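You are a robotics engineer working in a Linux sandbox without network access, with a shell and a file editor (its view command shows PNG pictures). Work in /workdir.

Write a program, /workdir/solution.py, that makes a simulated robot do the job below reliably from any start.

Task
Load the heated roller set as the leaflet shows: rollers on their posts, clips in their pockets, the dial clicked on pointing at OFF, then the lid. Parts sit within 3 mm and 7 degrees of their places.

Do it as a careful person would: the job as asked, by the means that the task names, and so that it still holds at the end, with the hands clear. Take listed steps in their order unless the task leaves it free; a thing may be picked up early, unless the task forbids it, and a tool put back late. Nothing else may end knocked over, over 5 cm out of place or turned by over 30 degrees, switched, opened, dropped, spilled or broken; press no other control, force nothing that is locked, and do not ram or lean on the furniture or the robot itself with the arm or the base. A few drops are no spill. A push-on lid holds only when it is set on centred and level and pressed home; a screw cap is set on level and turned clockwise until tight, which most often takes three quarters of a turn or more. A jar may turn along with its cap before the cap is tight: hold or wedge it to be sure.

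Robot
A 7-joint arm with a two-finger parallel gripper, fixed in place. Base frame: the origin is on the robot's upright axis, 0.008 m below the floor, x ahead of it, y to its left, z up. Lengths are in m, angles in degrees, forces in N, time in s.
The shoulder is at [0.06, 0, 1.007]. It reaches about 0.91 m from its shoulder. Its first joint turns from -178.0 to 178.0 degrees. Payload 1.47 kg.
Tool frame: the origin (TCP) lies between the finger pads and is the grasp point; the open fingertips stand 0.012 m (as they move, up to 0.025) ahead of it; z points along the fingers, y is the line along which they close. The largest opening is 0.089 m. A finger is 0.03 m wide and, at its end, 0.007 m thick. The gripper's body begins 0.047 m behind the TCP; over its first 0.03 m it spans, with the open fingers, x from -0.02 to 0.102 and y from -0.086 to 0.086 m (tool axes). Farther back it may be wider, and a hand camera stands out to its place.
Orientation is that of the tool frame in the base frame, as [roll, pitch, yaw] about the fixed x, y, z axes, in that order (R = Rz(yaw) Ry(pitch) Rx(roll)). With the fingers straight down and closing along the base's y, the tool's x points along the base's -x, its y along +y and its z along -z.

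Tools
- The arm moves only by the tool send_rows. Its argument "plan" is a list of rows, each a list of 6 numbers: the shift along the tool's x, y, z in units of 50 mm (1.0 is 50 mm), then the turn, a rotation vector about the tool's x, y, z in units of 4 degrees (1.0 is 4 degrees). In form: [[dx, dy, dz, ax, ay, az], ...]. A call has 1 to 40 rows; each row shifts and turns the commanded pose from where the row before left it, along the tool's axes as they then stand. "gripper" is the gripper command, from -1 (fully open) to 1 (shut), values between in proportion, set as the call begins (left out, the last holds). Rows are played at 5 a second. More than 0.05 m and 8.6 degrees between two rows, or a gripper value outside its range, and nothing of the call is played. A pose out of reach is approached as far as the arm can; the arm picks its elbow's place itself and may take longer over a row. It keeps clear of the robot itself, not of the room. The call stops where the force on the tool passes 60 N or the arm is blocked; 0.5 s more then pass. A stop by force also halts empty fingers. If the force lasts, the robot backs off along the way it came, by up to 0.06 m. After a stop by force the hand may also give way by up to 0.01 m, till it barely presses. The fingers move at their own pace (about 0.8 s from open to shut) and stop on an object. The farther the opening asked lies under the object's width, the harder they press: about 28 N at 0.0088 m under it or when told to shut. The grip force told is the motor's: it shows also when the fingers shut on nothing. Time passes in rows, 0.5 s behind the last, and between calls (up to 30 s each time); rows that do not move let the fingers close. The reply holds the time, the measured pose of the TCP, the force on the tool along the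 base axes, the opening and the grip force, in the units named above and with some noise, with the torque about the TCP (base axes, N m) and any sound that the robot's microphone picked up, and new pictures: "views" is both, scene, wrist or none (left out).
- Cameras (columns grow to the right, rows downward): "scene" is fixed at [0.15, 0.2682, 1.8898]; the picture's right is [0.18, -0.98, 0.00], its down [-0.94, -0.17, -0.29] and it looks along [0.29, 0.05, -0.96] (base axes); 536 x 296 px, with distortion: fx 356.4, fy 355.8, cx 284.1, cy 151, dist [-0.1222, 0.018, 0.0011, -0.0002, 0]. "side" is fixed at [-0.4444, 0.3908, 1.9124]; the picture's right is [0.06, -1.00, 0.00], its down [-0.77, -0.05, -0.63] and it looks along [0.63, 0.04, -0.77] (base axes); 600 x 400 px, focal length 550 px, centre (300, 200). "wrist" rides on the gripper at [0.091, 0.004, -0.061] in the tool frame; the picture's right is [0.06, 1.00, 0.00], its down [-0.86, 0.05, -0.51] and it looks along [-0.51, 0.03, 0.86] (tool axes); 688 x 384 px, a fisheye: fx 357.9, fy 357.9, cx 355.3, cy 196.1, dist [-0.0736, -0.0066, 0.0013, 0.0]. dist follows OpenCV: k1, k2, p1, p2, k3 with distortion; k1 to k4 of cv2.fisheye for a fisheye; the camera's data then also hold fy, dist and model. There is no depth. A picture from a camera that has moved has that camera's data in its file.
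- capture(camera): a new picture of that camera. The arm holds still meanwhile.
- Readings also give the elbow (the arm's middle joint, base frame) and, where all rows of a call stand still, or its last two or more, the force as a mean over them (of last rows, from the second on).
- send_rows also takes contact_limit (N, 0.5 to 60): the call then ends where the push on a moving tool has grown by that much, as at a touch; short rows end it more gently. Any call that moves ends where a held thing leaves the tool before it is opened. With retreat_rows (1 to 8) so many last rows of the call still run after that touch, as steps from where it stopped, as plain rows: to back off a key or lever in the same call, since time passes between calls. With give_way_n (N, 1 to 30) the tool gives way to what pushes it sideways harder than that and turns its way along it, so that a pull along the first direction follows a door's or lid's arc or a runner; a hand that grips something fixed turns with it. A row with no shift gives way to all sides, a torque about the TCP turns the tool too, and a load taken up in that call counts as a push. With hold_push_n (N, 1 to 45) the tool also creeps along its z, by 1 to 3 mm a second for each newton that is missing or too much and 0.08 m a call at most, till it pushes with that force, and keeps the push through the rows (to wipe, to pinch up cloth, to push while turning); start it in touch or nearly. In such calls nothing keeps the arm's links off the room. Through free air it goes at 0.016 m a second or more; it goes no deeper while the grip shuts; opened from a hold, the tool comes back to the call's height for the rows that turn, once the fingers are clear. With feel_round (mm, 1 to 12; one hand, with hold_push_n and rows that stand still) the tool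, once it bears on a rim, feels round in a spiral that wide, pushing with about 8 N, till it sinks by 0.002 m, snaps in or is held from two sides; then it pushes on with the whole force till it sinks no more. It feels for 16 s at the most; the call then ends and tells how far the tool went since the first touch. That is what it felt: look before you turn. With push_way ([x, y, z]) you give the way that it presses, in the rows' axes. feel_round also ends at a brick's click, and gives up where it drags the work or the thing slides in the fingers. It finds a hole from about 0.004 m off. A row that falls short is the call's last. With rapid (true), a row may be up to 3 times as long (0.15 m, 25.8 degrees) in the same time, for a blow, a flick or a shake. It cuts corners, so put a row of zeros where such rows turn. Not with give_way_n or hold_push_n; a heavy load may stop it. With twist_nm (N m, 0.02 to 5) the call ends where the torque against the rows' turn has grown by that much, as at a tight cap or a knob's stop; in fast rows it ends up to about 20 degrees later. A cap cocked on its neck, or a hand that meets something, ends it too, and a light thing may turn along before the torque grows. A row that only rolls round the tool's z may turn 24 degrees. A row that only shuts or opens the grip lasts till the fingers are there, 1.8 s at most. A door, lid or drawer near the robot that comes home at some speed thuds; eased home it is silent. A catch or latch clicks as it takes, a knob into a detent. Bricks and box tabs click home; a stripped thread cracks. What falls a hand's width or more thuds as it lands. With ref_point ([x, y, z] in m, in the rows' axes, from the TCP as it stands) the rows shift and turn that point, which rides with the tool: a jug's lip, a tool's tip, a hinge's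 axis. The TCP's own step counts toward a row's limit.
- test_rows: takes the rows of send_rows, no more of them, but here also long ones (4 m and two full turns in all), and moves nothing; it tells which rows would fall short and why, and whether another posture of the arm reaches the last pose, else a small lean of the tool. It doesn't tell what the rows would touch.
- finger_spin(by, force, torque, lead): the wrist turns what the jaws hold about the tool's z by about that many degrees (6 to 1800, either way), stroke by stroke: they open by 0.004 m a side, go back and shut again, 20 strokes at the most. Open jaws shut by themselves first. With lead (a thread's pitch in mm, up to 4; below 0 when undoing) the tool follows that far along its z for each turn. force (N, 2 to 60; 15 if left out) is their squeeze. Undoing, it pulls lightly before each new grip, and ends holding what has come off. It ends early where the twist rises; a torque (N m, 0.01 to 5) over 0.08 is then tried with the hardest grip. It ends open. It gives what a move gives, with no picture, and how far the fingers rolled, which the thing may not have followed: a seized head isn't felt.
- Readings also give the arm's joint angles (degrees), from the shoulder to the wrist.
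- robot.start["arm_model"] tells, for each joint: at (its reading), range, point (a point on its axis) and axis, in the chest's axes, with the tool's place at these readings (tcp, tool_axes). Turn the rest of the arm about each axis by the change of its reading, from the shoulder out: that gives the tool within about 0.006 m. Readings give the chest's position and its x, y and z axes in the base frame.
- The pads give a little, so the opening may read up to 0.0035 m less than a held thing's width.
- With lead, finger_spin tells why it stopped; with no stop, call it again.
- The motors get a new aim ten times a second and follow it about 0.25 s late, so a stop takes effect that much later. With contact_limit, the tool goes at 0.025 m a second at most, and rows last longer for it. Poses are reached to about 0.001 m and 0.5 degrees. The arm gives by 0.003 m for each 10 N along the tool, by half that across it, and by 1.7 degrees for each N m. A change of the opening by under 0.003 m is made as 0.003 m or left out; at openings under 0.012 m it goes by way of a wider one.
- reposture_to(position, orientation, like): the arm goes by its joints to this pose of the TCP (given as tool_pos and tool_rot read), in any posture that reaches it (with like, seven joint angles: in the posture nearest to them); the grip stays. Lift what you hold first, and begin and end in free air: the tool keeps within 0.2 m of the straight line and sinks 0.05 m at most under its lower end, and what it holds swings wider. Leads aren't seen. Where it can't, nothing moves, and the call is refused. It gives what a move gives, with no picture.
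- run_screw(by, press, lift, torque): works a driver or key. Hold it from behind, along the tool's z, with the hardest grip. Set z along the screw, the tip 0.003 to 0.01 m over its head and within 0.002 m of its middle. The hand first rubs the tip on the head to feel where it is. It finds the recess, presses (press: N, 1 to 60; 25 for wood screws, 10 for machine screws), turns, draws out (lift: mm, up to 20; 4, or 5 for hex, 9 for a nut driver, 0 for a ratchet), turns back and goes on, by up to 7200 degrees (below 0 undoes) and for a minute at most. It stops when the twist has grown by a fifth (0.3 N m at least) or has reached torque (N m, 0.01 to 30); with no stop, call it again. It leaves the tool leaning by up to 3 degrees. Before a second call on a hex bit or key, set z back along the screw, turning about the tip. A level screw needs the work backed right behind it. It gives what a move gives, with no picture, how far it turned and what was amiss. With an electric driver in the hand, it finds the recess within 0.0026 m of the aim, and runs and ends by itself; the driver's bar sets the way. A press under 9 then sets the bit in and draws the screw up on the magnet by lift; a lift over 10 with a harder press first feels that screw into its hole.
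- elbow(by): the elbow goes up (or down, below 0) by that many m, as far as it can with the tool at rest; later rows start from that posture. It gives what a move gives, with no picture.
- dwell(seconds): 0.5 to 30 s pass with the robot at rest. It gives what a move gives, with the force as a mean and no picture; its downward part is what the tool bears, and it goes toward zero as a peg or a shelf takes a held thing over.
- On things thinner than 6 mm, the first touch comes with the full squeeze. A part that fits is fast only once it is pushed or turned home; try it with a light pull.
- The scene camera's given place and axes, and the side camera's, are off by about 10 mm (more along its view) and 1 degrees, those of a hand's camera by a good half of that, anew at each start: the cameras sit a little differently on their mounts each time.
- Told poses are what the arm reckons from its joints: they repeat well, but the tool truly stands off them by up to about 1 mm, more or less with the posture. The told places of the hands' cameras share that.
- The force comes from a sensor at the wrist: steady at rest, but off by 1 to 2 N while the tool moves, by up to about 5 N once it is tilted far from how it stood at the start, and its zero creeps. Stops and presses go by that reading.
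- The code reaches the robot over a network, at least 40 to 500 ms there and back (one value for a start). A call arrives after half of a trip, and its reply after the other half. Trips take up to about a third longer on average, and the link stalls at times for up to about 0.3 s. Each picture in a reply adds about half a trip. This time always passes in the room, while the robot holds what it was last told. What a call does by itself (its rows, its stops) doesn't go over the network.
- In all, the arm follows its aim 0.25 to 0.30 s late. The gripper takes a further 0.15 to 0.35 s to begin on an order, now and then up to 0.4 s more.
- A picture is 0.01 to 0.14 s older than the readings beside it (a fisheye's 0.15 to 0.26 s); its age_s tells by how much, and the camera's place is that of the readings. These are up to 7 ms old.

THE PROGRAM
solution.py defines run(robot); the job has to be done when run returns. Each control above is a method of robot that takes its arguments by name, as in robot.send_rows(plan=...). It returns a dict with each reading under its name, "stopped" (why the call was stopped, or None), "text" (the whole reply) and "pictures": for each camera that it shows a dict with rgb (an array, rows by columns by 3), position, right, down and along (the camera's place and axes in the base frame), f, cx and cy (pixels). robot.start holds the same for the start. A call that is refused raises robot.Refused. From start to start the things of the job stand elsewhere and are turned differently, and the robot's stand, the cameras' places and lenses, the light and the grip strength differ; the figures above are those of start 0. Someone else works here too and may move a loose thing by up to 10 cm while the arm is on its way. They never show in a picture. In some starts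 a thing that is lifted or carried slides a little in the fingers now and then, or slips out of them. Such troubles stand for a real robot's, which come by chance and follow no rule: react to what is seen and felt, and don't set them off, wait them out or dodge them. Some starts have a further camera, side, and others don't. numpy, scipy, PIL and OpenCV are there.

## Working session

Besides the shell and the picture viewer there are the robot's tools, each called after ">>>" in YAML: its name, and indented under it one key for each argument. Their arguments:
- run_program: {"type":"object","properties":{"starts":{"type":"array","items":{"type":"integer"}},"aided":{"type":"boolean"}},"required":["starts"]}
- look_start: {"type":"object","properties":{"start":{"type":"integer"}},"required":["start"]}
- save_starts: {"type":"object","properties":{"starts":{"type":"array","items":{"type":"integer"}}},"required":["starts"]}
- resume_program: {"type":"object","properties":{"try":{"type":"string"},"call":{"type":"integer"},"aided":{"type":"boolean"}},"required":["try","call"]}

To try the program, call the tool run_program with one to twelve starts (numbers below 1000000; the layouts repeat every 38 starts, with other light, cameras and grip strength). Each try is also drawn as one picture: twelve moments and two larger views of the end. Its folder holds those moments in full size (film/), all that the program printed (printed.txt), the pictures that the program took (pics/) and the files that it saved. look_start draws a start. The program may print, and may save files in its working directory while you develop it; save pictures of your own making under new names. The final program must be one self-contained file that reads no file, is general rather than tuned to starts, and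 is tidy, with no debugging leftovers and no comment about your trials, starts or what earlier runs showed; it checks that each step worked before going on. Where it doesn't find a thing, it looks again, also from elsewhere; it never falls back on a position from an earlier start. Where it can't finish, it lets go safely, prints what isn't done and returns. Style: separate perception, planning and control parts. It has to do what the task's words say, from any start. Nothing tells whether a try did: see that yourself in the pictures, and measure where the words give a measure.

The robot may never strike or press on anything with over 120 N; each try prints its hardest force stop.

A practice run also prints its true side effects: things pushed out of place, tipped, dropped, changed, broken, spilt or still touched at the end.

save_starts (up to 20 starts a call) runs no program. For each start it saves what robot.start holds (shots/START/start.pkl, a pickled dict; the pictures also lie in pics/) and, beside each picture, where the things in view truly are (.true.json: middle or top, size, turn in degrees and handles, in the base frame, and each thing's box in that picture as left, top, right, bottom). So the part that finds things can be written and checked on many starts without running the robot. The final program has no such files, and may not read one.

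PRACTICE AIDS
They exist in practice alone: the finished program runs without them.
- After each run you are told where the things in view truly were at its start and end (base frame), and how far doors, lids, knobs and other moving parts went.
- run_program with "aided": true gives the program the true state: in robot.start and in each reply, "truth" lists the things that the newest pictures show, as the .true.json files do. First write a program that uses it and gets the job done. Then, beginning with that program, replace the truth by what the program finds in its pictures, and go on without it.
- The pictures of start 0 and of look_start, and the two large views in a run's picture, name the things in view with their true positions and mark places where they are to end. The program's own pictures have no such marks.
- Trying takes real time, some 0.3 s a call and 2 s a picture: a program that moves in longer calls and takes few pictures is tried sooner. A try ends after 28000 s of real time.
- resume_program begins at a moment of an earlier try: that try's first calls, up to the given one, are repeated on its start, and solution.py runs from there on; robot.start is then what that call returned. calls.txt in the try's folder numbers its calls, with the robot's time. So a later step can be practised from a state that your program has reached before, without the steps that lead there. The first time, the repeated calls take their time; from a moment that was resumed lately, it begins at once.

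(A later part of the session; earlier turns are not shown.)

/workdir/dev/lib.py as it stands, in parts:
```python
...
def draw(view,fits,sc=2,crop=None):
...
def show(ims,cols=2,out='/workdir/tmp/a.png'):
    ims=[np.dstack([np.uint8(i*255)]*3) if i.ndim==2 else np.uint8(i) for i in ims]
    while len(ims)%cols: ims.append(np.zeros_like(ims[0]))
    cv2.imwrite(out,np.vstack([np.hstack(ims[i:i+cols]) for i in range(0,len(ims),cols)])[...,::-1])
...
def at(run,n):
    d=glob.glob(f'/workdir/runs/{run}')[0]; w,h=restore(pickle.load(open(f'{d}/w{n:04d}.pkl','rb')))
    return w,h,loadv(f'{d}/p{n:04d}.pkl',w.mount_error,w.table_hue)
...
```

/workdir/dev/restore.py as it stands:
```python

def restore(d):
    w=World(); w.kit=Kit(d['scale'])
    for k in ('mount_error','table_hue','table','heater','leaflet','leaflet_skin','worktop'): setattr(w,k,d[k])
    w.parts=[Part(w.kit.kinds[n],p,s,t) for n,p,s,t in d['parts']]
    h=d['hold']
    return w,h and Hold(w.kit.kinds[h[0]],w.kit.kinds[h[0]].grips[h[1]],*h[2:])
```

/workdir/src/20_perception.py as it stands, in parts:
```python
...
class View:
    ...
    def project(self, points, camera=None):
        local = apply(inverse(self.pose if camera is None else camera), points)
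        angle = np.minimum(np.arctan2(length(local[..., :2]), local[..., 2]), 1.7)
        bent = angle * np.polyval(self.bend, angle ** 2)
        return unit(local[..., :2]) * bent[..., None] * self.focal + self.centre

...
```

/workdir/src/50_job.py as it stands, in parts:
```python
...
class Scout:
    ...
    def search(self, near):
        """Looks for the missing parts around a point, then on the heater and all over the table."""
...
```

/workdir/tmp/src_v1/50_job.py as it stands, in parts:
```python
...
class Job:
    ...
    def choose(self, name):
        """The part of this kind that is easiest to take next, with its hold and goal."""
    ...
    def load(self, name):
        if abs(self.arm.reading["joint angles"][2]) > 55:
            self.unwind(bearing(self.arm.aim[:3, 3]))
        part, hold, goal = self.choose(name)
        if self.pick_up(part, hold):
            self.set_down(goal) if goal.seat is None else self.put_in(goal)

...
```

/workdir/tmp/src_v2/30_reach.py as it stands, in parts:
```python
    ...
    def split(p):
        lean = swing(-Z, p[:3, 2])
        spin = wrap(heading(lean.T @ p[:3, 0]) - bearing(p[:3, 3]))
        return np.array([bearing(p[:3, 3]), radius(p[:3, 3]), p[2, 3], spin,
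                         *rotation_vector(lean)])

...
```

>>> run_program:
  starts: [121,125,126,128,129,130,131,132]

```text
start 121: the program ran to its end; ended at 1722 s after 821 calls; force stops 0; side effects: hr clip0 was dropped, not set down; picture: runs/021_start121/film.png
truly, at the start (base frame, m): roller heater middle [0.518, 0.156, 0.78], turned -55.0 degrees; large heated roller middle [0.388, 0.316, 0.767], turned -96.0 degrees; large heated roller middle [0.246, 0.274, 0.767], turned -102.0 degrees; large heated roller middle [0.772, 0.044, 0.767], turned 44.0 degrees; large heated roller middle [0.679, 0.043, 0.767], turned -49.0 degrees; medium heated roller middle [0.34, 0.387, 0.767], turned -84.0 degrees; medium heated roller middle [0.465, 0.34, 0.767], turned -20.0 degrees; medium heated roller middle [0.296, 0.217, 0.767], turned -27.0 degrees; medium heated roller middle [0.798, 0.159, 0.767], turned -4.0 degrees; small heated roller middle [0.584, -0.063, 0.767], turned 142.0 degrees; small heated roller middle [0.611, -0.126, 0.767], turned 76.0 degrees; small heated roller middle [0.697, -0.027, 0.767], turned -38.0 degrees; small heated roller middle [0.296, 0.316, 0.767], turned -5.0 degrees; white roller clip middle [0.164, 0.434, 0.754], turned -47.0 degrees; white roller clip middle [0.189, 0.344, 0.754], turned 150.0 degrees; white roller clip middle [0.392, 0.374, 0.754], turned -119.0 degrees
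truly, at the end (base frame, m): roller heater middle [0.518, 0.155, 0.78], turned -55.0 degrees; large heated roller middle [0.567, 0.194, 0.809], turned -165.0 degrees; large heated roller middle [0.51, 0.276, 0.809], turned 142.0 degrees; large heated roller middle [0.539, 0.235, 0.809], turned 67.0 degrees; large heated roller middle [0.596, 0.153, 0.809], turned -43.0 degrees; medium heated roller middle [0.529, 0.168, 0.809], turned -115.0 degrees; medium heated roller middle [0.557, 0.126, 0.809], turned -105.0 degrees; medium heated roller middle [0.109, 0.143, 0.076], turned -90.0 degrees; medium heated roller middle [0.471, 0.249, 0.809], turned 44.0 degrees; small heated roller middle [0.523, 0.103, 0.809], turned 161.0 degrees; small heated roller middle [0.466, 0.184, 0.809], turned 110.0 degrees; small heated roller middle [0.495, 0.144, 0.809], turned -24.0 degrees; small heated roller middle [0.438, 0.226, 0.809], turned 171.0 degrees; white roller clip middle [0.605, 0.107, 0.798], turned 121.0 degrees; white roller clip middle [0.261, 0.391, 0.754], turned 160.0 degrees; white roller clip middle [0.578, 0.076, 0.797], turned 125.0 degrees
DROP clip 34 36 511
Setback: the part slipped out of the fingers
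Not done: 2 x clip, 1 x dial, 1 x lid, the dial's click
 cpu 81

start 125: the program ran to its end; ended at 884 s after 413 calls; force stops 0; side effects: hr clip0 was dropped, not set down; picture: runs/021_start125/film.png
truly, at the start (base frame, m): roller heater middle [0.45, 0.29, 0.779], turned -136.0 degrees; large heated roller middle [0.225, 0.458, 0.765], turned -107.0 degrees; large heated roller middle [0.29, 0.377, 0.765], turned 79.0 degrees; large heated roller middle [0.547, 0.019, 0.765], turned -51.0 degrees; large heated roller middle [0.579, 0.07, 0.765], turned 23.0 degrees; medium heated roller middle [0.451, 0.078, 0.765], turned -97.0 degrees; medium heated roller middle [0.136, 0.375, 0.765], turned 75.0 degrees; medium heated roller middle [0.287, 0.459, 0.765], turned -23.0 degrees; medium heated roller middle [0.596, 0.159, 0.765], turned -36.0 degrees; small heated roller middle [0.315, 0.545, 0.765], turned 168.0 degrees; small heated roller middle [0.565, 0.114, 0.765], turned 105.0 degrees; small heated roller middle [0.508, 0.131, 0.765], turned -150.0 degrees; small heated roller middle [0.285, 0.52, 0.765], turned -32.0 degrees; white roller clip middle [0.123, 0.438, 0.753], turned -26.0 degrees; white roller clip middle [0.172, 0.512, 0.753], turned -77.0 degrees; white roller clip middle [0.134, 0.495, 0.753], turned 97.0 degrees
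truly, at the end (base frame, m): roller heater middle [0.45, 0.29, 0.779], turned -136.0 degrees; large heated roller middle [0.496, 0.247, 0.808], turned -149.0 degrees; large heated roller middle [0.459, 0.212, 0.808], turned 40.0 degrees; large heated roller middle [0.569, 0.316, 0.808], turned -22.0 degrees; large heated roller middle [0.532, 0.282, 0.808], turned -25.0 degrees; medium heated roller middle [0.463, 0.281, 0.808], turned -111.0 degrees; medium heated roller middle [0.536, 0.351, 0.808], turned -15.0 degrees; medium heated roller middle [0.499, 0.316, 0.808], turned -86.0 degrees; medium heated roller middle [0.427, 0.247, 0.808], turned -52.0 degrees; small heated roller middle [0.397, 0.277, 0.808], turned 105.0 degrees; small heated roller middle [0.47, 0.347, 0.808], turned 100.0 degrees; small heated roller middle [0.507, 0.382, 0.808], turned -166.0 degrees; small heated roller middle [0.434, 0.311, 0.808], turned -85.0 degrees; white roller clip middle [0.355, 0.231, 0.796], turned -138.0 degrees; white roller clip middle [0.397, 0.234, 0.796], turned -48.0 degrees; white roller clip middle [0.401, 0.194, 0.796], turned 44.0 degrees
Setback: no clip part was found that the hand can take
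Setback: no clip part was found that the hand can take
Not done: 2 x clip, 1 x dial, 1 x lid, the dial's click
 cpu 97

start 126: the program ran to its end; ended at 515 s after 260 calls; force stops 0; side effects: hr medium2 was dropped, not set down; picture: runs/021_start126/film.png
truly, at the start (base frame, m): roller heater middle [0.368, 0.372, 0.773], turned -108.0 degrees; large heated roller middle [0.174, 0.427, 0.76], turned -80.0 degrees; large heated roller middle [0.523, 0.181, 0.76], turned 149.0 degrees; large heated roller middle [0.571, 0.39, 0.76], turned -83.0 degrees; large heated roller middle [0.521, 0.326, 0.76], turned 5.0 degrees; medium heated roller middle [0.493, 0.253, 0.76], turned -45.0 degrees; medium heated roller middle [0.196, 0.486, 0.76], turned -55.0 degrees; medium heated roller middle [0.175, 0.351, 0.76], turned 40.0 degrees; medium heated roller middle [0.642, 0.342, 0.76], turned 160.0 degrees; small heated roller middle [0.091, 0.471, 0.76], turned -66.0 degrees; small heated roller middle [-0.002, 0.453, 0.76], turned 107.0 degrees; small heated roller middle [0.457, 0.194, 0.76], turned -63.0 degrees; small heated roller middle [0.177, 0.585, 0.76], turned 7.0 degrees; white roller clip middle [-0.102, 0.548, 0.748], turned 41.0 degrees; white roller clip middle [-0.019, 0.499, 0.748], turned 135.0 degrees; white roller clip middle [0.048, 0.578, 0.748], turned -37.0 degrees
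truly, at the end (base frame, m): roller heater middle [0.368, 0.372, 0.773], turned -108.0 degrees; large heated roller middle [0.413, 0.308, 0.803], turned -114.0 degrees; large heated roller middle [0.429, 0.356, 0.803], turned 176.0 degrees; large heated roller middle [0.444, 0.403, 0.803], turned -74.0 degrees; large heated roller middle [0.46, 0.451, 0.803], turned 17.0 degrees; medium heated roller middle [0.384, 0.37, 0.803], turned -59.0 degrees; medium heated roller middle [0.399, 0.418, 0.803], turned -119.0 degrees; medium heated roller middle [0.378, 0.457, 0.786], turned -106.0 degrees; medium heated roller middle [0.368, 0.323, 0.803], turned 157.0 degrees; small heated roller middle [0.091, 0.471, 0.76], turned -66.0 degrees; small heated roller middle [-0.002, 0.453, 0.76], turned 107.0 degrees; small heated roller middle [0.457, 0.194, 0.76], turned -63.0 degrees; small heated roller middle [0.177, 0.585, 0.76], turned 7.0 degrees; white roller clip middle [-0.102, 0.548, 0.748], turned 41.0 degrees; white roller clip middle [-0.019, 0.499, 0.748], turned 135.0 degrees; white roller clip middle [0.048, 0.578, 0.748], turned -37.0 degrees
Setback: no medium part was found that the hand can take
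Setback: no medium part was found that the hand can take
Not done: 1 x medium, 4 x small, 4 x clip, 1 x dial, 1 x lid, the dial's click
 cpu 53

start 128: the program ran to its end; ended at 2216 s after 995 calls; force stops 0; side effects: hr clip1 on the floor; picture: runs/021_start128/film.png
truly, at the start (base frame, m): roller heater middle [0.37, 0.395, 0.78], turned -41.0 degrees; large heated roller middle [0.644, 0.34, 0.767], turned -39.0 degrees; large heated roller middle [0.592, 0.149, 0.767], turned -71.0 degrees; large heated roller middle [0.575, 0.318, 0.767], turned 110.0 degrees; large heated roller middle [0.549, 0.181, 0.767], turned -13.0 degrees; medium heated roller middle [0.062, 0.487, 0.767], turned -85.0 degrees; medium heated roller middle [0.199, 0.568, 0.767], turned 158.0 degrees; medium heated roller middle [0.235, 0.51, 0.767], turned 47.0 degrees; medium heated roller middle [0.437, 0.21, 0.767], turned 143.0 degrees; small heated roller middle [0.131, 0.567, 0.767], turned -153.0 degrees; small heated roller middle [0.134, 0.631, 0.767], turned -108.0 degrees; small heated roller middle [0.558, 0.233, 0.767], turned -23.0 degrees; small heated roller middle [0.154, 0.444, 0.767], turned 18.0 degrees; white roller clip middle [0.048, 0.547, 0.754], turned 158.0 degrees; white roller clip middle [0.005, 0.524, 0.754], turned -58.0 degrees; white roller clip middle [-0.011, 0.616, 0.754], turned 136.0 degrees
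truly, at the end (base frame, m): roller heater middle [0.37, 0.395, 0.78], turned -41.0 degrees; large heated roller middle [0.37, 0.478, 0.81], turned -11.0 degrees; large heated roller middle [0.332, 0.51, 0.81], turned 39.0 degrees; large heated roller middle [0.447, 0.412, 0.81], turned 124.0 degrees; large heated roller middle [0.408, 0.445, 0.81], turned 53.0 degrees; medium heated roller middle [0.377, 0.409, 0.81], turned -122.0 degrees; medium heated roller middle [0.301, 0.475, 0.81], turned 144.0 degrees; medium heated roller middle [0.339, 0.442, 0.81], turned -16.0 degrees; medium heated roller middle [0.416, 0.375, 0.81], turned -142.0 degrees; small heated roller middle [0.35, 0.377, 0.81], turned -179.0 degrees; small heated roller middle [0.312, 0.41, 0.81], turned -135.0 degrees; small heated roller middle [0.387, 0.344, 0.81], turned -73.0 degrees; small heated roller middle [0.274, 0.443, 0.81], turned 10.0 degrees; white roller clip middle [0.41, 0.407, 0.801], turned -114.0 degrees; white roller clip middle [-0.24, 0.331, 0.007], turned -123.0 degrees; white roller clip middle [0.427, 0.307, 0.797], turned -41.0 degrees
Setback: no clip part was found that the hand can take
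Setback: no clip part was found that the hand can take
Not done: 2 x clip, 1 x dial, 1 x lid, the dial's click
 cpu 286

start 129: the program crashed; ended at 3366 s after 1300 calls; force stops 0; side effects: none; picture: runs/021_start129/film.png
truly, at the start (base frame, m): roller heater middle [0.434, 0.144, 0.791], turned -51.0 degrees; large heated roller middle [0.484, -0.213, 0.777], turned 9.0 degrees; large heated roller middle [0.276, 0.364, 0.777], turned -177.0 degrees; large heated roller middle [0.421, 0.357, 0.777], turned -83.0 degrees; large heated roller middle [0.494, -0.122, 0.777], turned 98.0 degrees; medium heated roller middle [0.566, -0.12, 0.777], turned 169.0 degrees; medium heated roller middle [0.578, -0.026, 0.777], turned -109.0 degrees; medium heated roller middle [0.298, 0.293, 0.777], turned -74.0 degrees; medium heated roller middle [0.441, -0.091, 0.777], turned -25.0 degrees; small heated roller middle [0.219, 0.308, 0.777], turned -52.0 degrees; small heated roller middle [0.231, 0.255, 0.777], turned -15.0 degrees; small heated roller middle [0.67, -0.055, 0.777], turned -49.0 degrees; small heated roller middle [0.317, 0.026, 0.777], turned -150.0 degrees; white roller clip middle [0.129, 0.431, 0.764], turned 141.0 degrees; white roller clip middle [0.164, 0.377, 0.764], turned -73.0 degrees; white roller clip middle [0.182, 0.443, 0.764], turned -29.0 degrees
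truly, at the end (base frame, m): roller heater middle [0.434, 0.145, 0.791], turned -51.0 degrees; large heated roller middle [0.416, 0.271, 0.821], turned 79.0 degrees; large heated roller middle [0.449, 0.23, 0.821], turned -43.0 degrees; large heated roller middle [0.482, 0.188, 0.821], turned -118.0 degrees; large heated roller middle [0.516, 0.148, 0.821], turned -67.0 degrees; medium heated roller middle [0.443, 0.158, 0.821], turned -161.0 degrees; medium heated roller middle [0.378, 0.24, 0.821], turned -69.0 degrees; medium heated roller middle [0.476, 0.116, 0.821], turned -104.0 degrees; medium heated roller middle [0.411, 0.199, 0.821], turned 13.0 degrees; small heated roller middle [0.442, 0.09, 0.821], turned -106.0 degrees; small heated roller middle [0.344, 0.212, 0.821], turned -37.0 degrees; small heated roller middle [0.41, 0.13, 0.821], turned -26.0 degrees; small heated roller middle [0.377, 0.171, 0.821], turned -131.0 degrees; white roller clip middle [0.476, 0.043, 0.808], turned -51.0 degrees; white roller clip middle [0.53, 0.086, 0.808], turned -51.0 degrees; white roller clip middle [0.502, 0.064, 0.808], turned -51.0 degrees
Setback: no clip part was found that the hand can take
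Traceback (most recent call last):
SystemError: dev call cap
 cpu 437
Traceback (most recent call last):
  File "solution.py", line 2355, in run
    try: _run(_REC)
         ~~~~^^^^^^
  File "solution.py", line 2300, in run
    job.work()
    ~~~~~~~~^^
  File "solution.py", line 2276, in work
    self.step()
    ~~~~~~~~~^^
  File "solution.py", line 2385, in _step2
    print(f' step s{_REC.n:04d} cpu={_time.process_time():.0f}',self.due()); return _step(self)
                                                                                    ~~~~~^^^^^^
  File "solution.py", line 2256, in step
    self.recover()
    ~~~~~~~~~~~~^^
  File "solution.py", line 2232, in recover
    self.scout.search(self.trouble)
    ~~~~~~~~~~~~~~~~~^^^^^^^^^^^^^^
  File "solution.py", line 2194, in search
    self.inspect(spot, half)
    ~~~~~~~~~~~~^^^^^^^^^^^^
  File "solution.py", line 2389, in _inspect2
    print(' inspect',spot,half); return _inspect(self,spot,half)
                                        ~~~~~~~~^^^^^^^^^^^^^^^^
  File "solution.py", line 2172, in inspect
    views = list(self.close_views(spot))
  File "solution.py", line 2125, in close_views
    self.handler.travel(tool, FULL_GAP)
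    ~~~~~~~~~~~~~~~~~~~^^^^^^^^^^^^^^^^
  File "solution.py", line 2321, in _travel2
    return _travel(self,target,gap)
  File "solution.py", line 1898, in travel
    stopped = arm.send(route + [target] * 2 * arrives, gap)
  File "solution.py", line 1824, in send
    self.reading = self.robot.send_rows(plan=np.round(rows, 6).tolist(), **options)
                   ~~~~~~~~~~~~~~~~~~~~^^^^^^^^^^^^^^^^^^^^^^^^^^^^^^^^^^^^^^^^^^^^
  File "solution.py", line 2333, in call
    if s.n>1300: raise SystemError('dev call cap')
                 ^^^^^^^^^^^^^^^^^^^^^^^^^^^^^^^^^
SystemError: dev call cap

start 130: the program ran to its end; ended at 678 s after 377 calls; force stops 0; side effects: none; picture: runs/021_start130/film.png
truly, at the start (base frame, m): roller heater middle [0.547, 0.35, 0.793], turned 50.0 degrees; large heated roller middle [0.413, 0.544, 0.779], turned 148.0 degrees; large heated roller middle [0.7, 0.155, 0.779], turned 1.0 degrees; large heated roller middle [0.762, 0.207, 0.779], turned -13.0 degrees; large heated roller middle [0.545, 0.106, 0.779], turned -46.0 degrees; medium heated roller middle [0.531, 0.049, 0.779], turned -139.0 degrees; medium heated roller middle [0.284, 0.456, 0.779], turned 40.0 degrees; medium heated roller middle [0.327, 0.506, 0.779], turned -52.0 degrees; medium heated roller middle [0.335, 0.393, 0.779], turned -32.0 degrees; small heated roller middle [0.375, 0.425, 0.779], turned -34.0 degrees; small heated roller middle [0.656, 0.075, 0.779], turned 55.0 degrees; small heated roller middle [0.616, 0.126, 0.779], turned -129.0 degrees; small heated roller middle [0.438, 0.489, 0.779], turned 99.0 degrees; white roller clip middle [0.223, 0.566, 0.766], turned -87.0 degrees; white roller clip middle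 [0.408, 0.657, 0.766], turned -178.0 degrees; white roller clip middle [0.467, 0.583, 0.766], turned -23.0 degrees
truly, at the end (base frame, m): roller heater middle [0.547, 0.35, 0.793], turned 50.0 degrees; large heated roller middle [0.494, 0.389, 0.824], turned 138.0 degrees; large heated roller middle [0.527, 0.43, 0.824], turned 35.0 degrees; large heated roller middle [0.426, 0.307, 0.824], turned 8.0 degrees; large heated roller middle [0.46, 0.348, 0.824], turned -26.0 degrees; medium heated roller middle [0.566, 0.397, 0.824], turned -147.0 degrees; medium heated roller middle [0.498, 0.315, 0.824], turned -15.0 degrees; medium heated roller middle [0.465, 0.275, 0.824], turned -109.0 degrees; medium heated roller middle [0.532, 0.357, 0.824], turned -74.0 degrees; small heated roller middle [0.599, 0.37, 0.824], turned -59.0 degrees; small heated roller middle [0.498, 0.247, 0.824], turned 59.0 degrees; small heated roller middle [0.532, 0.288, 0.824], turned -122.0 degrees; small heated roller middle [0.566, 0.329, 0.824], turned 74.0 degrees; white roller clip middle [0.559, 0.478, 0.811], turned -130.0 degrees; white roller clip middle [0.637, 0.412, 0.811], turned -130.0 degrees; white roller clip middle [0.585, 0.457, 0.811], turned 50.0 degrees
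DROP clip 22 23 226
Setback: the part slipped out of the fingers
Done: the set is loaded and closed.
 cpu 31

start 131: the program ran to its end; ended at 1189 s after 487 calls; force stops 0; side effects: hr dial on the floor; picture: runs/021_start131/film.png
truly, at the start (base frame, m): roller heater middle [0.455, 0.489, 0.793], turned -51.0 degrees; large heated roller middle [0.142, 0.527, 0.78], turned -71.0 degrees; large heated roller middle [0.189, 0.603, 0.78], turned -33.0 degrees; large heated roller middle [0.445, 0.249, 0.78], turned 12.0 degrees; large heated roller middle [0.595, 0.224, 0.78], turned -25.0 degrees; medium heated roller middle [0.653, 0.37, 0.78], turned -141.0 degrees; medium heated roller middle [0.186, 0.548, 0.78], turned -144.0 degrees; medium heated roller middle [0.341, 0.339, 0.78], turned -66.0 degrees; medium heated roller middle [0.597, 0.309, 0.78], turned -131.0 degrees; small heated roller middle [0.32, 0.715, 0.78], turned -96.0 degrees; small heated roller middle [0.537, 0.157, 0.78], turned 8.0 degrees; small heated roller middle [0.104, 0.468, 0.78], turned 51.0 degrees; small heated roller middle [0.293, 0.372, 0.78], turned -1.0 degrees; white roller clip middle [0.01, 0.674, 0.767], turned -167.0 degrees; white roller clip middle [0.088, 0.559, 0.767], turned -69.0 degrees; white roller clip middle [0.124, 0.731, 0.767], turned -179.0 degrees
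truly, at the end (base frame, m): roller heater middle [0.455, 0.489, 0.793], turned -51.0 degrees; large heated roller middle [0.438, 0.609, 0.822], turned -15.0 degrees; large heated roller middle [0.533, 0.492, 0.822], turned -67.0 degrees; large heated roller middle [0.501, 0.531, 0.822], turned 66.0 degrees; large heated roller middle [0.47, 0.571, 0.822], turned 8.0 degrees; medium heated roller middle [0.402, 0.58, 0.822], turned -113.0 degrees; medium heated roller middle [0.464, 0.502, 0.822], turned -170.0 degrees; medium heated roller middle [0.496, 0.463, 0.822], turned -62.0 degrees; medium heated roller middle [0.433, 0.541, 0.822], turned -105.0 degrees; small heated roller middle [0.369, 0.553, 0.822], turned -101.0 degrees; small heated roller middle [0.4, 0.514, 0.822], turned 45.0 degrees; small heated roller middle [0.464, 0.437, 0.822], turned 17.0 degrees; small heated roller middle [0.432, 0.476, 0.822], turned -6.0 degrees; white roller clip middle [0.496, 0.394, 0.81], turned -51.0 degrees; white roller clip middle [0.546, 0.434, 0.81], turned -51.0 degrees; white roller clip middle [0.571, 0.455, 0.81], turned -51.0 degrees
Setback: the fingers did not close on the dial part
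Setback: no dial part was found that the hand can take
Not done: 1 x dial, 1 x lid, the dial's click
 cpu 85

start 132: the program ran to its end; ended at 480 s after 207 calls; force stops 0; side effects: none; picture: runs/021_start132/film.png
truly, at the start (base frame, m): roller heater middle [0.452, 0.438, 0.791], turned 125.0 degrees; large heated roller middle [0.273, 0.566, 0.777], turned -178.0 degrees; large heated roller middle [0.591, 0.181, 0.777], turned 46.0 degrees; large heated roller middle [0.321, 0.621, 0.777], turned 137.0 degrees; large heated roller middle [0.248, 0.474, 0.777], turned -144.0 degrees; medium heated roller middle [0.418, 0.144, 0.777], turned -32.0 degrees; medium heated roller middle [0.153, 0.445, 0.777], turned -58.0 degrees; medium heated roller middle [0.242, 0.338, 0.777], turned -173.0 degrees; medium heated roller middle [0.6, 0.305, 0.777], turned 3.0 degrees; small heated roller middle [0.227, 0.638, 0.777], turned -32.0 degrees; small heated roller middle [0.462, 0.131, 0.777], turned -25.0 degrees; small heated roller middle [0.468, 0.19, 0.777], turned 46.0 degrees; small heated roller middle [0.395, 0.239, 0.777], turned -115.0 degrees; white roller clip middle [0.051, 0.536, 0.763], turned 154.0 degrees; white roller clip middle [0.178, 0.563, 0.763], turned 16.0 degrees; white roller clip middle [0.161, 0.612, 0.763], turned -114.0 degrees
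truly, at the end (base frame, m): roller heater middle [0.452, 0.438, 0.791], turned 125.0 degrees; large heated roller middle [0.369, 0.44, 0.823], turned 172.0 degrees; large heated roller middle [0.462, 0.308, 0.823], turned 112.0 degrees; large heated roller middle [0.444, 0.384, 0.826], turned 93.0 degrees; large heated roller middle [0.399, 0.396, 0.823], turned 139.0 degrees; medium heated roller middle [0.418, 0.144, 0.777], turned -32.0 degrees; medium heated roller middle [0.153, 0.445, 0.777], turned -58.0 degrees; medium heated roller middle [0.242, 0.338, 0.777], turned -173.0 degrees; medium heated roller middle [0.6, 0.305, 0.777], turned 3.0 degrees; small heated roller middle [0.227, 0.638, 0.777], turned -32.0 degrees; small heated roller middle [0.462, 0.131, 0.777], turned -25.0 degrees; small heated roller middle [0.468, 0.19, 0.777], turned 46.0 degrees; small heated roller middle [0.395, 0.239, 0.777], turned -115.0 degrees; white roller clip middle [0.051, 0.536, 0.763], turned 154.0 degrees; white roller clip middle [0.178, 0.563, 0.763], turned 16.0 degrees; white roller clip middle [0.161, 0.612, 0.763], turned -114.0 degrees
Setback: no large part was found that the hand can take
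Setback: no large part was found that the hand can take
Not done: 1 x large, 4 x medium, 4 x small, 4 x clip, 1 x dial, 1 x lid, the dial's click
 cpu 53
```

```bash
cd /workdir && cat > tmp/k.sh <<'E'
# short story of a run
grep -v '^   ' /workdir/runs/$1/log.txt | awk '/^  #/{n=$1} /^ (choose|inspect|locate|new)|^DROP|^Setback|^Not|^Done|REFUSED/{print n,$0}' | awk '/choose.*True/&&$4<4{c=c" "$3;next} /survey/{next} {if(c)print "   ok:"c; c=""; print}' | awk '/DROP|Setback|choose/{f=1} f' | sed 's/Setback: //; s/the //g; s/  */ /g' | grep -v 'part slipped' | head -${2:-40} | cut -c1-90
E
for s in 121 126 132; do echo == $s; sh tmp/k.sh 021_start$s $([ $s = 121 ] && echo 45 || echo 12); done
```

```text
== 121
#85 DROP large 15 20 85
#90 inspect [0.4257 0.2941 0.7564] 0.13
#98 locate large [0.32 0.18 0.75] [0. 1. 0.] 1.06
#98 locate medium [0. 0. 0.03] [0. 0. 1.] 0.0
#101 inspect [0.4783 0.2143 0.7986] 0.13
#109 locate medium [0.47 0.25 0.8 ] [-0.03 -0.08 1. ] 0.44
#109 inspect [0.5589 0.0982 0.7986] 0.13
#117 locate medium [0. 0. 0.03] [0. 0. 1.] 0.0
#147 choose large 11.22 [0.32 0.18 0.75] False
 ok: large medium medium
#214 choose medium 11.99 [0.8 0.16 0.77] False
 ok: medium
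#245 no medium part was found that hand can take
#248 inspect [0.5186 0.1556 0.8064] 0.13
#256 locate medium [0.49 0.23 0.8 ] [ 0.03 0.75 -0.66] 0.48
#259 inspect [0.559 0.0982 0.7986] 0.13
#267 locate medium [0.51 0.2 0.81] [ 0.24 -0.36 0.9 ] 0.54
#267 inspect [0.4784 0.2143 0.7986] 0.13
#275 locate medium [0.54 0.15 0.85] [-0. 0.99 0.12] 0.35
#298 new clip [0.43 0.52 0.75] 0.63
#304 no medium part was found that hand can take
#306 inspect [0.5187 0.1563 0.8064] 0.13
#314 locate medium [0. 0. 0.03] [0. 0. 1.] 0.0
#317 inspect [0.5589 0.0984 0.7986] 0.13
#325 locate medium [0.5 0.21 0.81] [-0.04 0.09 0.99] 0.7
 ok: medium small small small small
#401 DROP small 7 16 401
#406 inspect [0.2971 0.3161 0.7564] 0.13
#414 locate small [0.33 0.27 0.75] [ 0. 1. -0.] 0.98
#414 choose small 8.41 [0.33 0.27 0.75] False
#417 choose small 21.28 [0.33 0.27 0.75] False
#431 choose small 7.73 [0.29 0.4 0.75] False
 ok: small clip clip clip
#511 DROP clip 34 36 511
#516 inspect [0.6061 0.096 0.8064] 0.13
#524 locate clip [0.61 0.11 0.8 ] [0.28 0.95 0.11] 0.9
#524 choose clip 0.34 [0.19 0.34 0.75] False
#538 choose clip 0.27 [0.26 0.39 0.75] False
#552 choose clip 0.27 [0.26 0.39 0.75] False
#566 choose clip 0.27 [0.26 0.39 0.75] False
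#580 choose clip 0.27 [0.26 0.39 0.75] False
#594 choose clip 0.27 [0.26 0.39 0.75] False
#610 choose clip 0.27 [0.26 0.39 0.75] False
#624 choose clip 0.27 [0.26 0.39 0.75] False
#638 choose clip 0.27 [0.26 0.39 0.75] False
== 126
#153 DROP medium 16 20 153
#158 inspect [0.3595 0.4512 0.8004] 0.13
#166 locate medium [0.38 0.46 0.79] [0. 1. 0.01] 0.86
#168 no medium part was found that hand can take
#170 inspect [0.3782 0.4572 0.8004] 0.13
#178 locate medium [0.38 0.46 0.79] [0. 1. 0.01] 0.88
#178 no medium part was found that hand can take
#181 inspect [0.3782 0.4573 0.8004] 0.13
#189 locate medium [0.38 0.46 0.79] [0. 1. 0.01] 0.89
#191 no medium part was found that hand can take
#193 inspect [0.3783 0.4573 0.8004] 0.13
#201 locate medium [0.38 0.46 0.79] [0. 1. 0.01] 0.88
== 132
#34 DROP large 18 21 34
#39 inspect [0.4282 0.3761 0.8136] 0.13
#47 locate large [0.44 0.38 0.84] [0. 0.95 0.32] 0.91
 ok: large large large
#97 choose large 10.55 [0.44 0.38 0.84] True
#102 fingers did not close on large part
#106 inspect [0.4536 0.368 0.8136] 0.13
#114 locate large [0.45 0.38 0.83] [0.06 0.7 0.71] 0.96
#114 no large part was found that hand can take
#117 inspect [0.4451 0.3835 0.8136] 0.13
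#125 locate large [0.44 0.38 0.83] [-0.08 0.7 0.71] 0.97
#127 no large part was found that hand can take
```

```bash
cd /workdir && python tmp/f.py 2 1 021_start121:319:x 021_start121:321:x 021_start121:518:x 021_start121:522:x 021_start126:160:x 021_start132:108:x; for s in 125 128 129 131; do echo == $s; sh tmp/k.sh 021_start$s 400 | grep -v inspect | awk '/locate/&&$NF<0.5{next} 1' | head -32; done
```

```text
== 125
#228 DROP clip 24 25 228
#241 locate clip [0.36 0.23 0.8 ] [-0.27 0.95 0.15] 0.93
#243 choose clip 4.43 [0.14 0.5 0.75] True
 ok: clip
#271 DROP clip 23 27 271
#284 locate clip [0.4 0.23 0.8 ] [-0. 1. 0.06] 0.92
#284 choose clip 5.89 [0.35 0.65 0.75] True
#309 no clip part was found that hand can take
#320 locate clip [0.4 0.23 0.8 ] [0.03 1. 0.05] 0.93
#320 locate clip [0.35 0.23 0.8 ] [-0.24 0.96 0.12] 0.92
#320 no clip part was found that hand can take
#331 locate clip [0.4 0.23 0.8 ] [0.02 1. 0.05] 0.9
#331 locate clip [0.36 0.23 0.8 ] [-0.23 0.96 0.14] 0.91
#333 no clip part was found that hand can take
#343 locate clip [0.4 0.23 0.8 ] [0.03 1. 0.05] 0.93
#343 locate clip [0.35 0.23 0.8 ] [-0.24 0.96 0.14] 0.93
#343 no clip part was found that hand can take
#354 locate clip [0.4 0.23 0.8 ] [0.03 1. 0.05] 0.92
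#354 locate clip [0.35 0.23 0.8 ] [-0.24 0.96 0.14] 0.92
#356 no clip part was found that hand can take
#366 locate clip [0.4 0.23 0.8 ] [0.03 1. 0.09] 0.93
#366 locate clip [0.36 0.23 0.8 ] [-0.24 0.96 0.14] 0.92
#366 no clip part was found that hand can take
#377 locate clip [0.4 0.23 0.8 ] [0.03 1. 0.05] 0.93
#377 locate clip [0.35 0.23 0.8 ] [-0.24 0.96 0.13] 0.94
#379 no clip part was found that hand can take
#389 locate clip [0.4 0.23 0.8 ] [0.03 1. 0.05] 0.94
#389 locate clip [0.35 0.23 0.8 ] [-0.24 0.96 0.14] 0.93
#389 no clip part was found that hand can take
#400 locate clip [0.4 0.23 0.8 ] [0.03 1. 0.05] 0.94
#400 locate clip [0.35 0.23 0.8 ] [-0.24 0.96 0.14] 0.92
#402 no clip part was found that hand can take
== 128
#204 DROP small 7 18 204
#217 locate small [0.61 0.3 0.75] [ 0.04 1. -0. ] 0.97
 ok: small
#236 choose small 20.9 [0.61 0.3 0.75] False
#250 choose small 7.19 [0.6 0.27 0.75] False
 ok: small clip clip
#310 DROP clip 30 37 310
#323 locate clip [0.51 0.5 0.88] [-0.81 -0.35 -0.47] 0.56
#334 locate clip [0.41 0.41 0.8 ] [-1. 0. -0.02] 0.85
 ok: clip
#345 DROP clip 11 32 345
#418 choose clip 4.76 [0.19 0.72 0.75] True
#438 no clip part was found that hand can take
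#460 locate clip [0.41 0.4 0.8 ] [-0.89 -0.02 -0.46] 0.58
#498 no clip part was found that hand can take
#550 a move stopped: tool fell short
#582 locate clip [0.41 0.4 0.8 ] [-0.86 0.02 -0.5 ] 0.64
#612 no clip part was found that hand can take
#671 no clip part was found that hand can take
#731 no clip part was found that hand can take
#790 no clip part was found that hand can take
#820 locate clip [0.41 0.41 0.8 ] [-1. 0.01 -0. ] 0.8
#867 no clip part was found that hand can take
#935 no clip part was found that hand can take
#965 locate clip [0.41 0.41 0.8 ] [-1. 0. -0.01] 0.86
#995 no clip part was found that hand can take
#995 Not done: 2 x clip, 1 x dial, 1 x lid, dial's click
== 129
#66 DROP large 6 20 66
#79 locate large [ 0.47 -0.15 0.76] [0.01 1. 0. ] 0.97
 ok: large
#84 new medium [ 0.45 -0.11 0.78] 0.67
#90 DROP large 6 22 90
#103 locate large [0.26 0.41 0.76] [ 0.04 1. -0. ] 0.99
#105 choose large 8.72 [ 0.47 -0.15 0.76] True
#121 choose large 9.39 [0.26 0.41 0.76] False
 ok: large medium medium
#170 new medium [ 0.44 -0.09 0.78] 0.96
 ok: medium medium small small small small clip
#288 DROP clip 24 35 288
#312 locate clip [0.48 0.15 0.81] [-0.74 -0.4 0.54] 0.53
#333 new clip [0.13 0.43 0.76] 0.53
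#341 new clip [0.13 0.43 0.76] 0.77
 ok: clip
#366 DROP clip 11 37 366
#379 locate clip [0.26 0.44 0.77] [-0.82 -0. -0.57] 0.82
#399 locate clip [0.48 0.16 0.81] [-1. -0.06 0.02] 0.55
#408 locate clip [0.41 0.03 0.8 ] [-0.02 0.28 0.96] 0.51
#411 new clip [ 0.38 -0.03 0.76] 0.57
 ok: clip clip
#440 DROP clip 8 32 440
#453 locate clip [0.13 0.43 0.76] [-0.01 0.99 -0.1 ] 0.91
 ok: clip
#457 clip part does not lie as it seemed to
#551 choose clip 22.24 [0.26 0.44 0.77] False
#565 choose clip 7.54 [0.26 0.44 0.77] False
 ok: clip
#598 choose clip 9.57 [0.13 0.43 0.76] False
#607 DROP clip 8 25 607
#620 locate clip [0.25 0.37 0.77] [-0.9 0.39 0.19] 0.53
== 131
#289 choose clip 1.27 [0.12 0.73 0.77] False
 ok: clip dial
#334 DROP dial 21 32 334
#347 locate dial [0.4 0.65 0.89] [0.03 0.01 1. ] 0.56
#367 locate dial [0.51 0.4 0.83] [-0.01 0.97 -0.25] 0.68
#369 no dial part was found that hand can take
#380 locate dial [0.51 0.4 0.82] [0. 1. 0.03] 0.67
#382 no dial part was found that hand can take
#393 locate dial [0.51 0.41 0.83] [0. 0.25 0.97] 0.69
#395 choose dial 4.66 [0.51 0.41 0.83] False
#400 fingers did not close on dial part
#412 locate dial [0.56 0.44 0.82] [-0. 1. -0.03] 0.66
#416 no dial part was found that hand can take
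#426 locate dial [0.51 0.4 0.83] [0.02 0.98 0.19] 0.69
#428 no dial part was found that hand can take
#439 locate dial [0.56 0.44 0.83] [-0.01 0.52 0.85] 0.68
#441 no dial part was found that hand can take
#452 locate dial [0.51 0.4 0.83] [0.01 0.98 0.19] 0.72
#454 no dial part was found that hand can take
#465 locate dial [0.51 0.41 0.83] [0.09 0. 1. ] 0.64
#467 choose dial 4.26 [0.51 0.41 0.83] True
#472 fingers did not close on dial part
#484 locate dial [0.51 0.4 0.82] [-0. 1. -0.02] 0.69
#486 no dial part was found that hand can take
#487 Not done: 1 x dial, 1 x lid, dial's click
```

View /workdir/tmp/a.png

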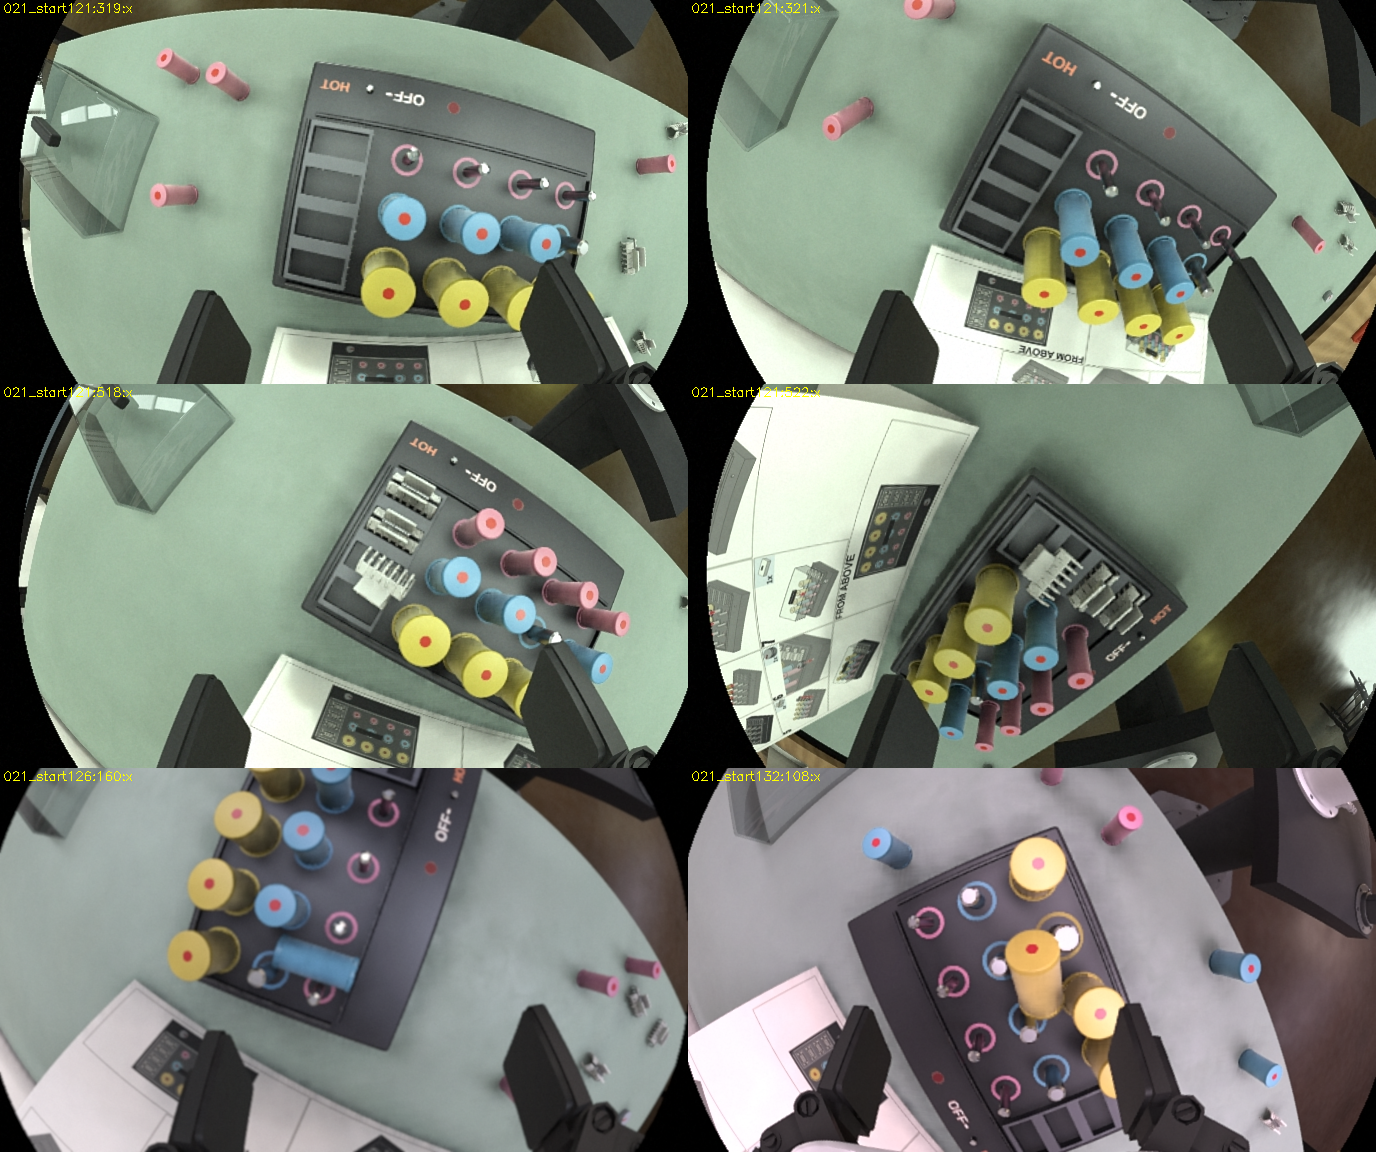

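```bash
cd /workdir && python - <<'E'
import glob,re,pickle,numpy as np
for d in sorted(glob.glob('runs/0*')):
    try: L=open(d+'/log.txt').read().split('\n')
    except: continue
    grip=None
    for i,l in enumerate(L):
        if "'gripper': 1" in l and 'gap=0.0 ' not in l: grip=l
        if 'held thing' in l and grip:
            f=lambda l:(float(re.search(r't=([\d.]+)',l)[1]),np.array(eval(re.search(r' p=(\[.*?\])',l)[1])))
            (t0,p0),(t1,p1)=f(grip),f(l)
            try: H=pickle.load(open(d+'/cal.pkl','rb'))[1]; q=(np.linalg.inv(H)@[*p1,1])[:3].round(2)
            except: q=None
            print(d[5:],l.split()[0],'gap',re.search(r'gap=([\d.]+)',grip)[1],'dt',round(t1-t0,1),'dz',round(p1[2]-p0[2],3),'dxy',np.linalg.norm((p1-p0)[:2]).round(2),re.search(r'send\d+',l)[0],re.search(r'row \d+',l)[0],q)
E
grep -h 'held thing' runs/020_start123/calls.txt | head -2 | cut -c1-300
```

```text
012_start39 #332 gap 0.0191 dt 2.1 dz 0.129 dxy 0.0 send18 row 9 [-0.33  0.09  0.17]Traceback (most recent call last):
  File "<stdin>", line 10, in <module>
  File "<stdin>", line 9, in <lambda>
TypeError: 'NoneType' object is not subscriptable
```

```bash
cd /workdir && cat > tmp/realdrops.py <<'E'
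import glob,re,pickle,numpy as np
for d in sorted(glob.glob('runs/0*')):
    try: L=open(d+'/log.txt').read().split('\n')
    except: continue
    grip=None
    for i,l in enumerate(L):
        if not l.startswith('  #'): continue
        if "'gripper': 1" in l and 'gap=0.0 ' not in l: grip=l
        if 'held thing' in l and grip:
            f=lambda l:(float(re.search(r't=([\d.]+)',l)[1]),np.array(eval(re.search(r' p=(\[.*?\])',l)[1])))
            (t0,p0),(t1,p1)=f(grip),f(l)
            try: H=pickle.load(open(d+'/cal.pkl','rb'))[1]; q=(np.linalg.inv(H)@[*p1,1])[:3].round(2)
            except: q=None
            print(d[5:],l.split()[0],'gap',re.search(r'gap=([\d.]+)',grip)[1],'dt',round(t1-t0,1),'dz',round(p1[2]-p0[2],3),'dxy',np.linalg.norm((p1-p0)[:2]).round(2),re.search(r'send\d+',l)[0],re.search(r'row \d+',l)[0],q)
E
python tmp/realdrops.py; grep -h 'held thing' runs/012_start39/log.txt | grep -v '#' | head -1 | cut -c1-400
```

```text
012_start39 #332 gap 0.0191 dt 2.1 dz 0.129 dxy 0.0 send18 row 9 [-0.33  0.09  0.17]
012_start39 #621 gap 0.0413 dt 2.1 dz 0.128 dxy 0.0 send18 row 9 [-0.33  0.03  0.16]
012_start40 #270 gap 0.0447 dt 4.9 dz 0.036 dxy 0.05 send23 row 21 [-0.11 -0.32  0.07]
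012_start40 #355 gap 0.0447 dt 2.2 dz 0.129 dxy 0.0 send18 row 8 [-0.11 -0.32  0.16]
012_start40 #368 gap 0.0447 dt 2.5 dz 0.128 dxy 0.0 send18 row 9 [-0.11 -0.32  0.16]
012_start40 #659 gap 0.0447 dt 2.7 dz 0.128 dxy 0.0 send18 row 10 [-0.11 -0.32  0.16]
012_start51 #126 gap 0.0259 dt 1.8 dz 0.099 dxy 0.0 send21 row 6 [0.23 0.12 0.16]
020_start119 #224 gap 0.0207 dt 1.9 dz 0.089 dxy 0.0 send24 row 5 [ 0.03 -0.31  0.12]
020_start120 #228 gap 0.02 dt 3.7 dz 0.128 dxy 0.04 send19 row 15 [-0.2   0.07  0.18]
020_start123 #64 gap 0.0345 dt 3.1 dz 0.128 dxy 0.07 send29 row 12 [ 0.04 -0.25  0.19]
020_start123 #114 gap 0.0331 dt 2.1 dz 0.122 dxy 0.0 send11 row 7 [ 0.   -0.2   0.15]
020_start123 #134 gap 0.0339 dt 3.0 dz 0.128 dxy 0.06 send13 row 12 [ 0.01 -0.2   0.16]
020_start123 #399 gap 0.0336 dt 1.6 dz 0.076 dxy 0.0 send11 row 5 [ 0.05 -0.2   0.11]
020_start123 #419 gap 0.0339 dt 2.1 dz 0.112 dxy 0.0 send11 row 7 [ 0.06 -0.2   0.14]
020_start123 #442 gap 0.0331 dt 5.4 dz 0.074 dxy 0.04 send19 row 9 [ 0.05 -0.2   0.1 ]
020_start39 #264 gap 0.0195 dt 1.4 dz 0.081 dxy 0.0 send33 row 5 [-0.43 -0.01  0.11]
020_start51 #329 gap 0.0232 dt 3.3 dz 0.128 dxy 0.09 send22 row 12 [0.28 0.01 0.16]
Setback: a move stopped: stopped in row 9: the held thing left the tool; the commanded pose is now the measured one
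```

```bash
cd /workdir && sh tmp/k.sh 021_start129 400 | awk '/#607/{f=1} f' | head -30; python - <<'E'
exec(open('dev/lib.py').read())
ims=[]
for run,ns,c in (('021_start129',(614,616,618,620),(.25,.37,.77)),('021_start129',(393,395,397,399),(.48,.16,.81)),('021_start131',(361,363,365,367),(.51,.4,.83)),('020_start125',(279,281,283,285),(.43,.555,.76))):
    for n in ns:
        w,h,v=at(run,n); ims.append(draw(v,[],2,(v.project(np.array(c)),130)))
show(ims,4)
E
```

```text
#607 DROP clip 8 25 607
#612 inspect [0.1325 0.4311 0.7645] 0.13
#620 locate clip [0.25 0.37 0.77] [-0.9 0.39 0.19] 0.53
#623 new clip [0.27 0.36 0.76] 0.55
#623 inspect [0.2629 0.3818 0.7645] 0.07
#631 locate clip [0.27 0.37 0.76] [-0.01 0.89 0.46] 0.75
#631 locate clip [0.27 0.37 0.78] [-0. 1. -0.03] 0.22
#631 inspect [0.3877 0.2021 0.8101] 0.13
#639 locate clip [0.5 0.31 0.88] [0.38 0.89 0.25] 0.31
#639 inspect [0.4811 0.0859 0.8101] 0.13
#648 locate clip [0.48 0.16 0.8 ] [-0.23 0.54 0.81] 0.55
#659 inspect [ 0.386 -0.0251 0.7645] 0.07
#667 locate clip [0.42 0.02 0.8 ] [0. 0.3 0.95] 0.46
#687 choose clip 6.73 [0.27 0.37 0.76] False
 ok: clip
#722 no clip part was found that hand can take
#725 inspect [0.4337 0.144 0.8145] 0.13
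#733 locate clip [0.55 0.26 0.86] [ 0.19 -0.07 0.98] 0.33
#736 inspect [0.3874 0.2022 0.8101] 0.13
#744 locate clip [0.5 0.31 0.87] [-0.35 0.54 0.77] 0.38
#744 inspect [0.4808 0.086 0.8101] 0.13
#752 locate clip [0.6 0.21 0.89] [-0.92 -0.31 -0.23] 0.49
#763 inspect [ 0.3838 -0.0262 0.7645] 0.07
#771 locate clip [0.42 0.02 0.8 ] [-0.01 0.29 0.96] 0.52
#771 inspect [ 0.5223 -0.1024 0.7645] 0.07
#780 locate clip [0. 0. 0.02] [0. 0. 1.] 0.0
#785 new clip [ 0.43 -0.08 0.76] 0.51
 ok: clip
#789 clip part does not lie as it seemed to
#792 inspect [ 0.429 -0.0824 0.7645] 0.13
```

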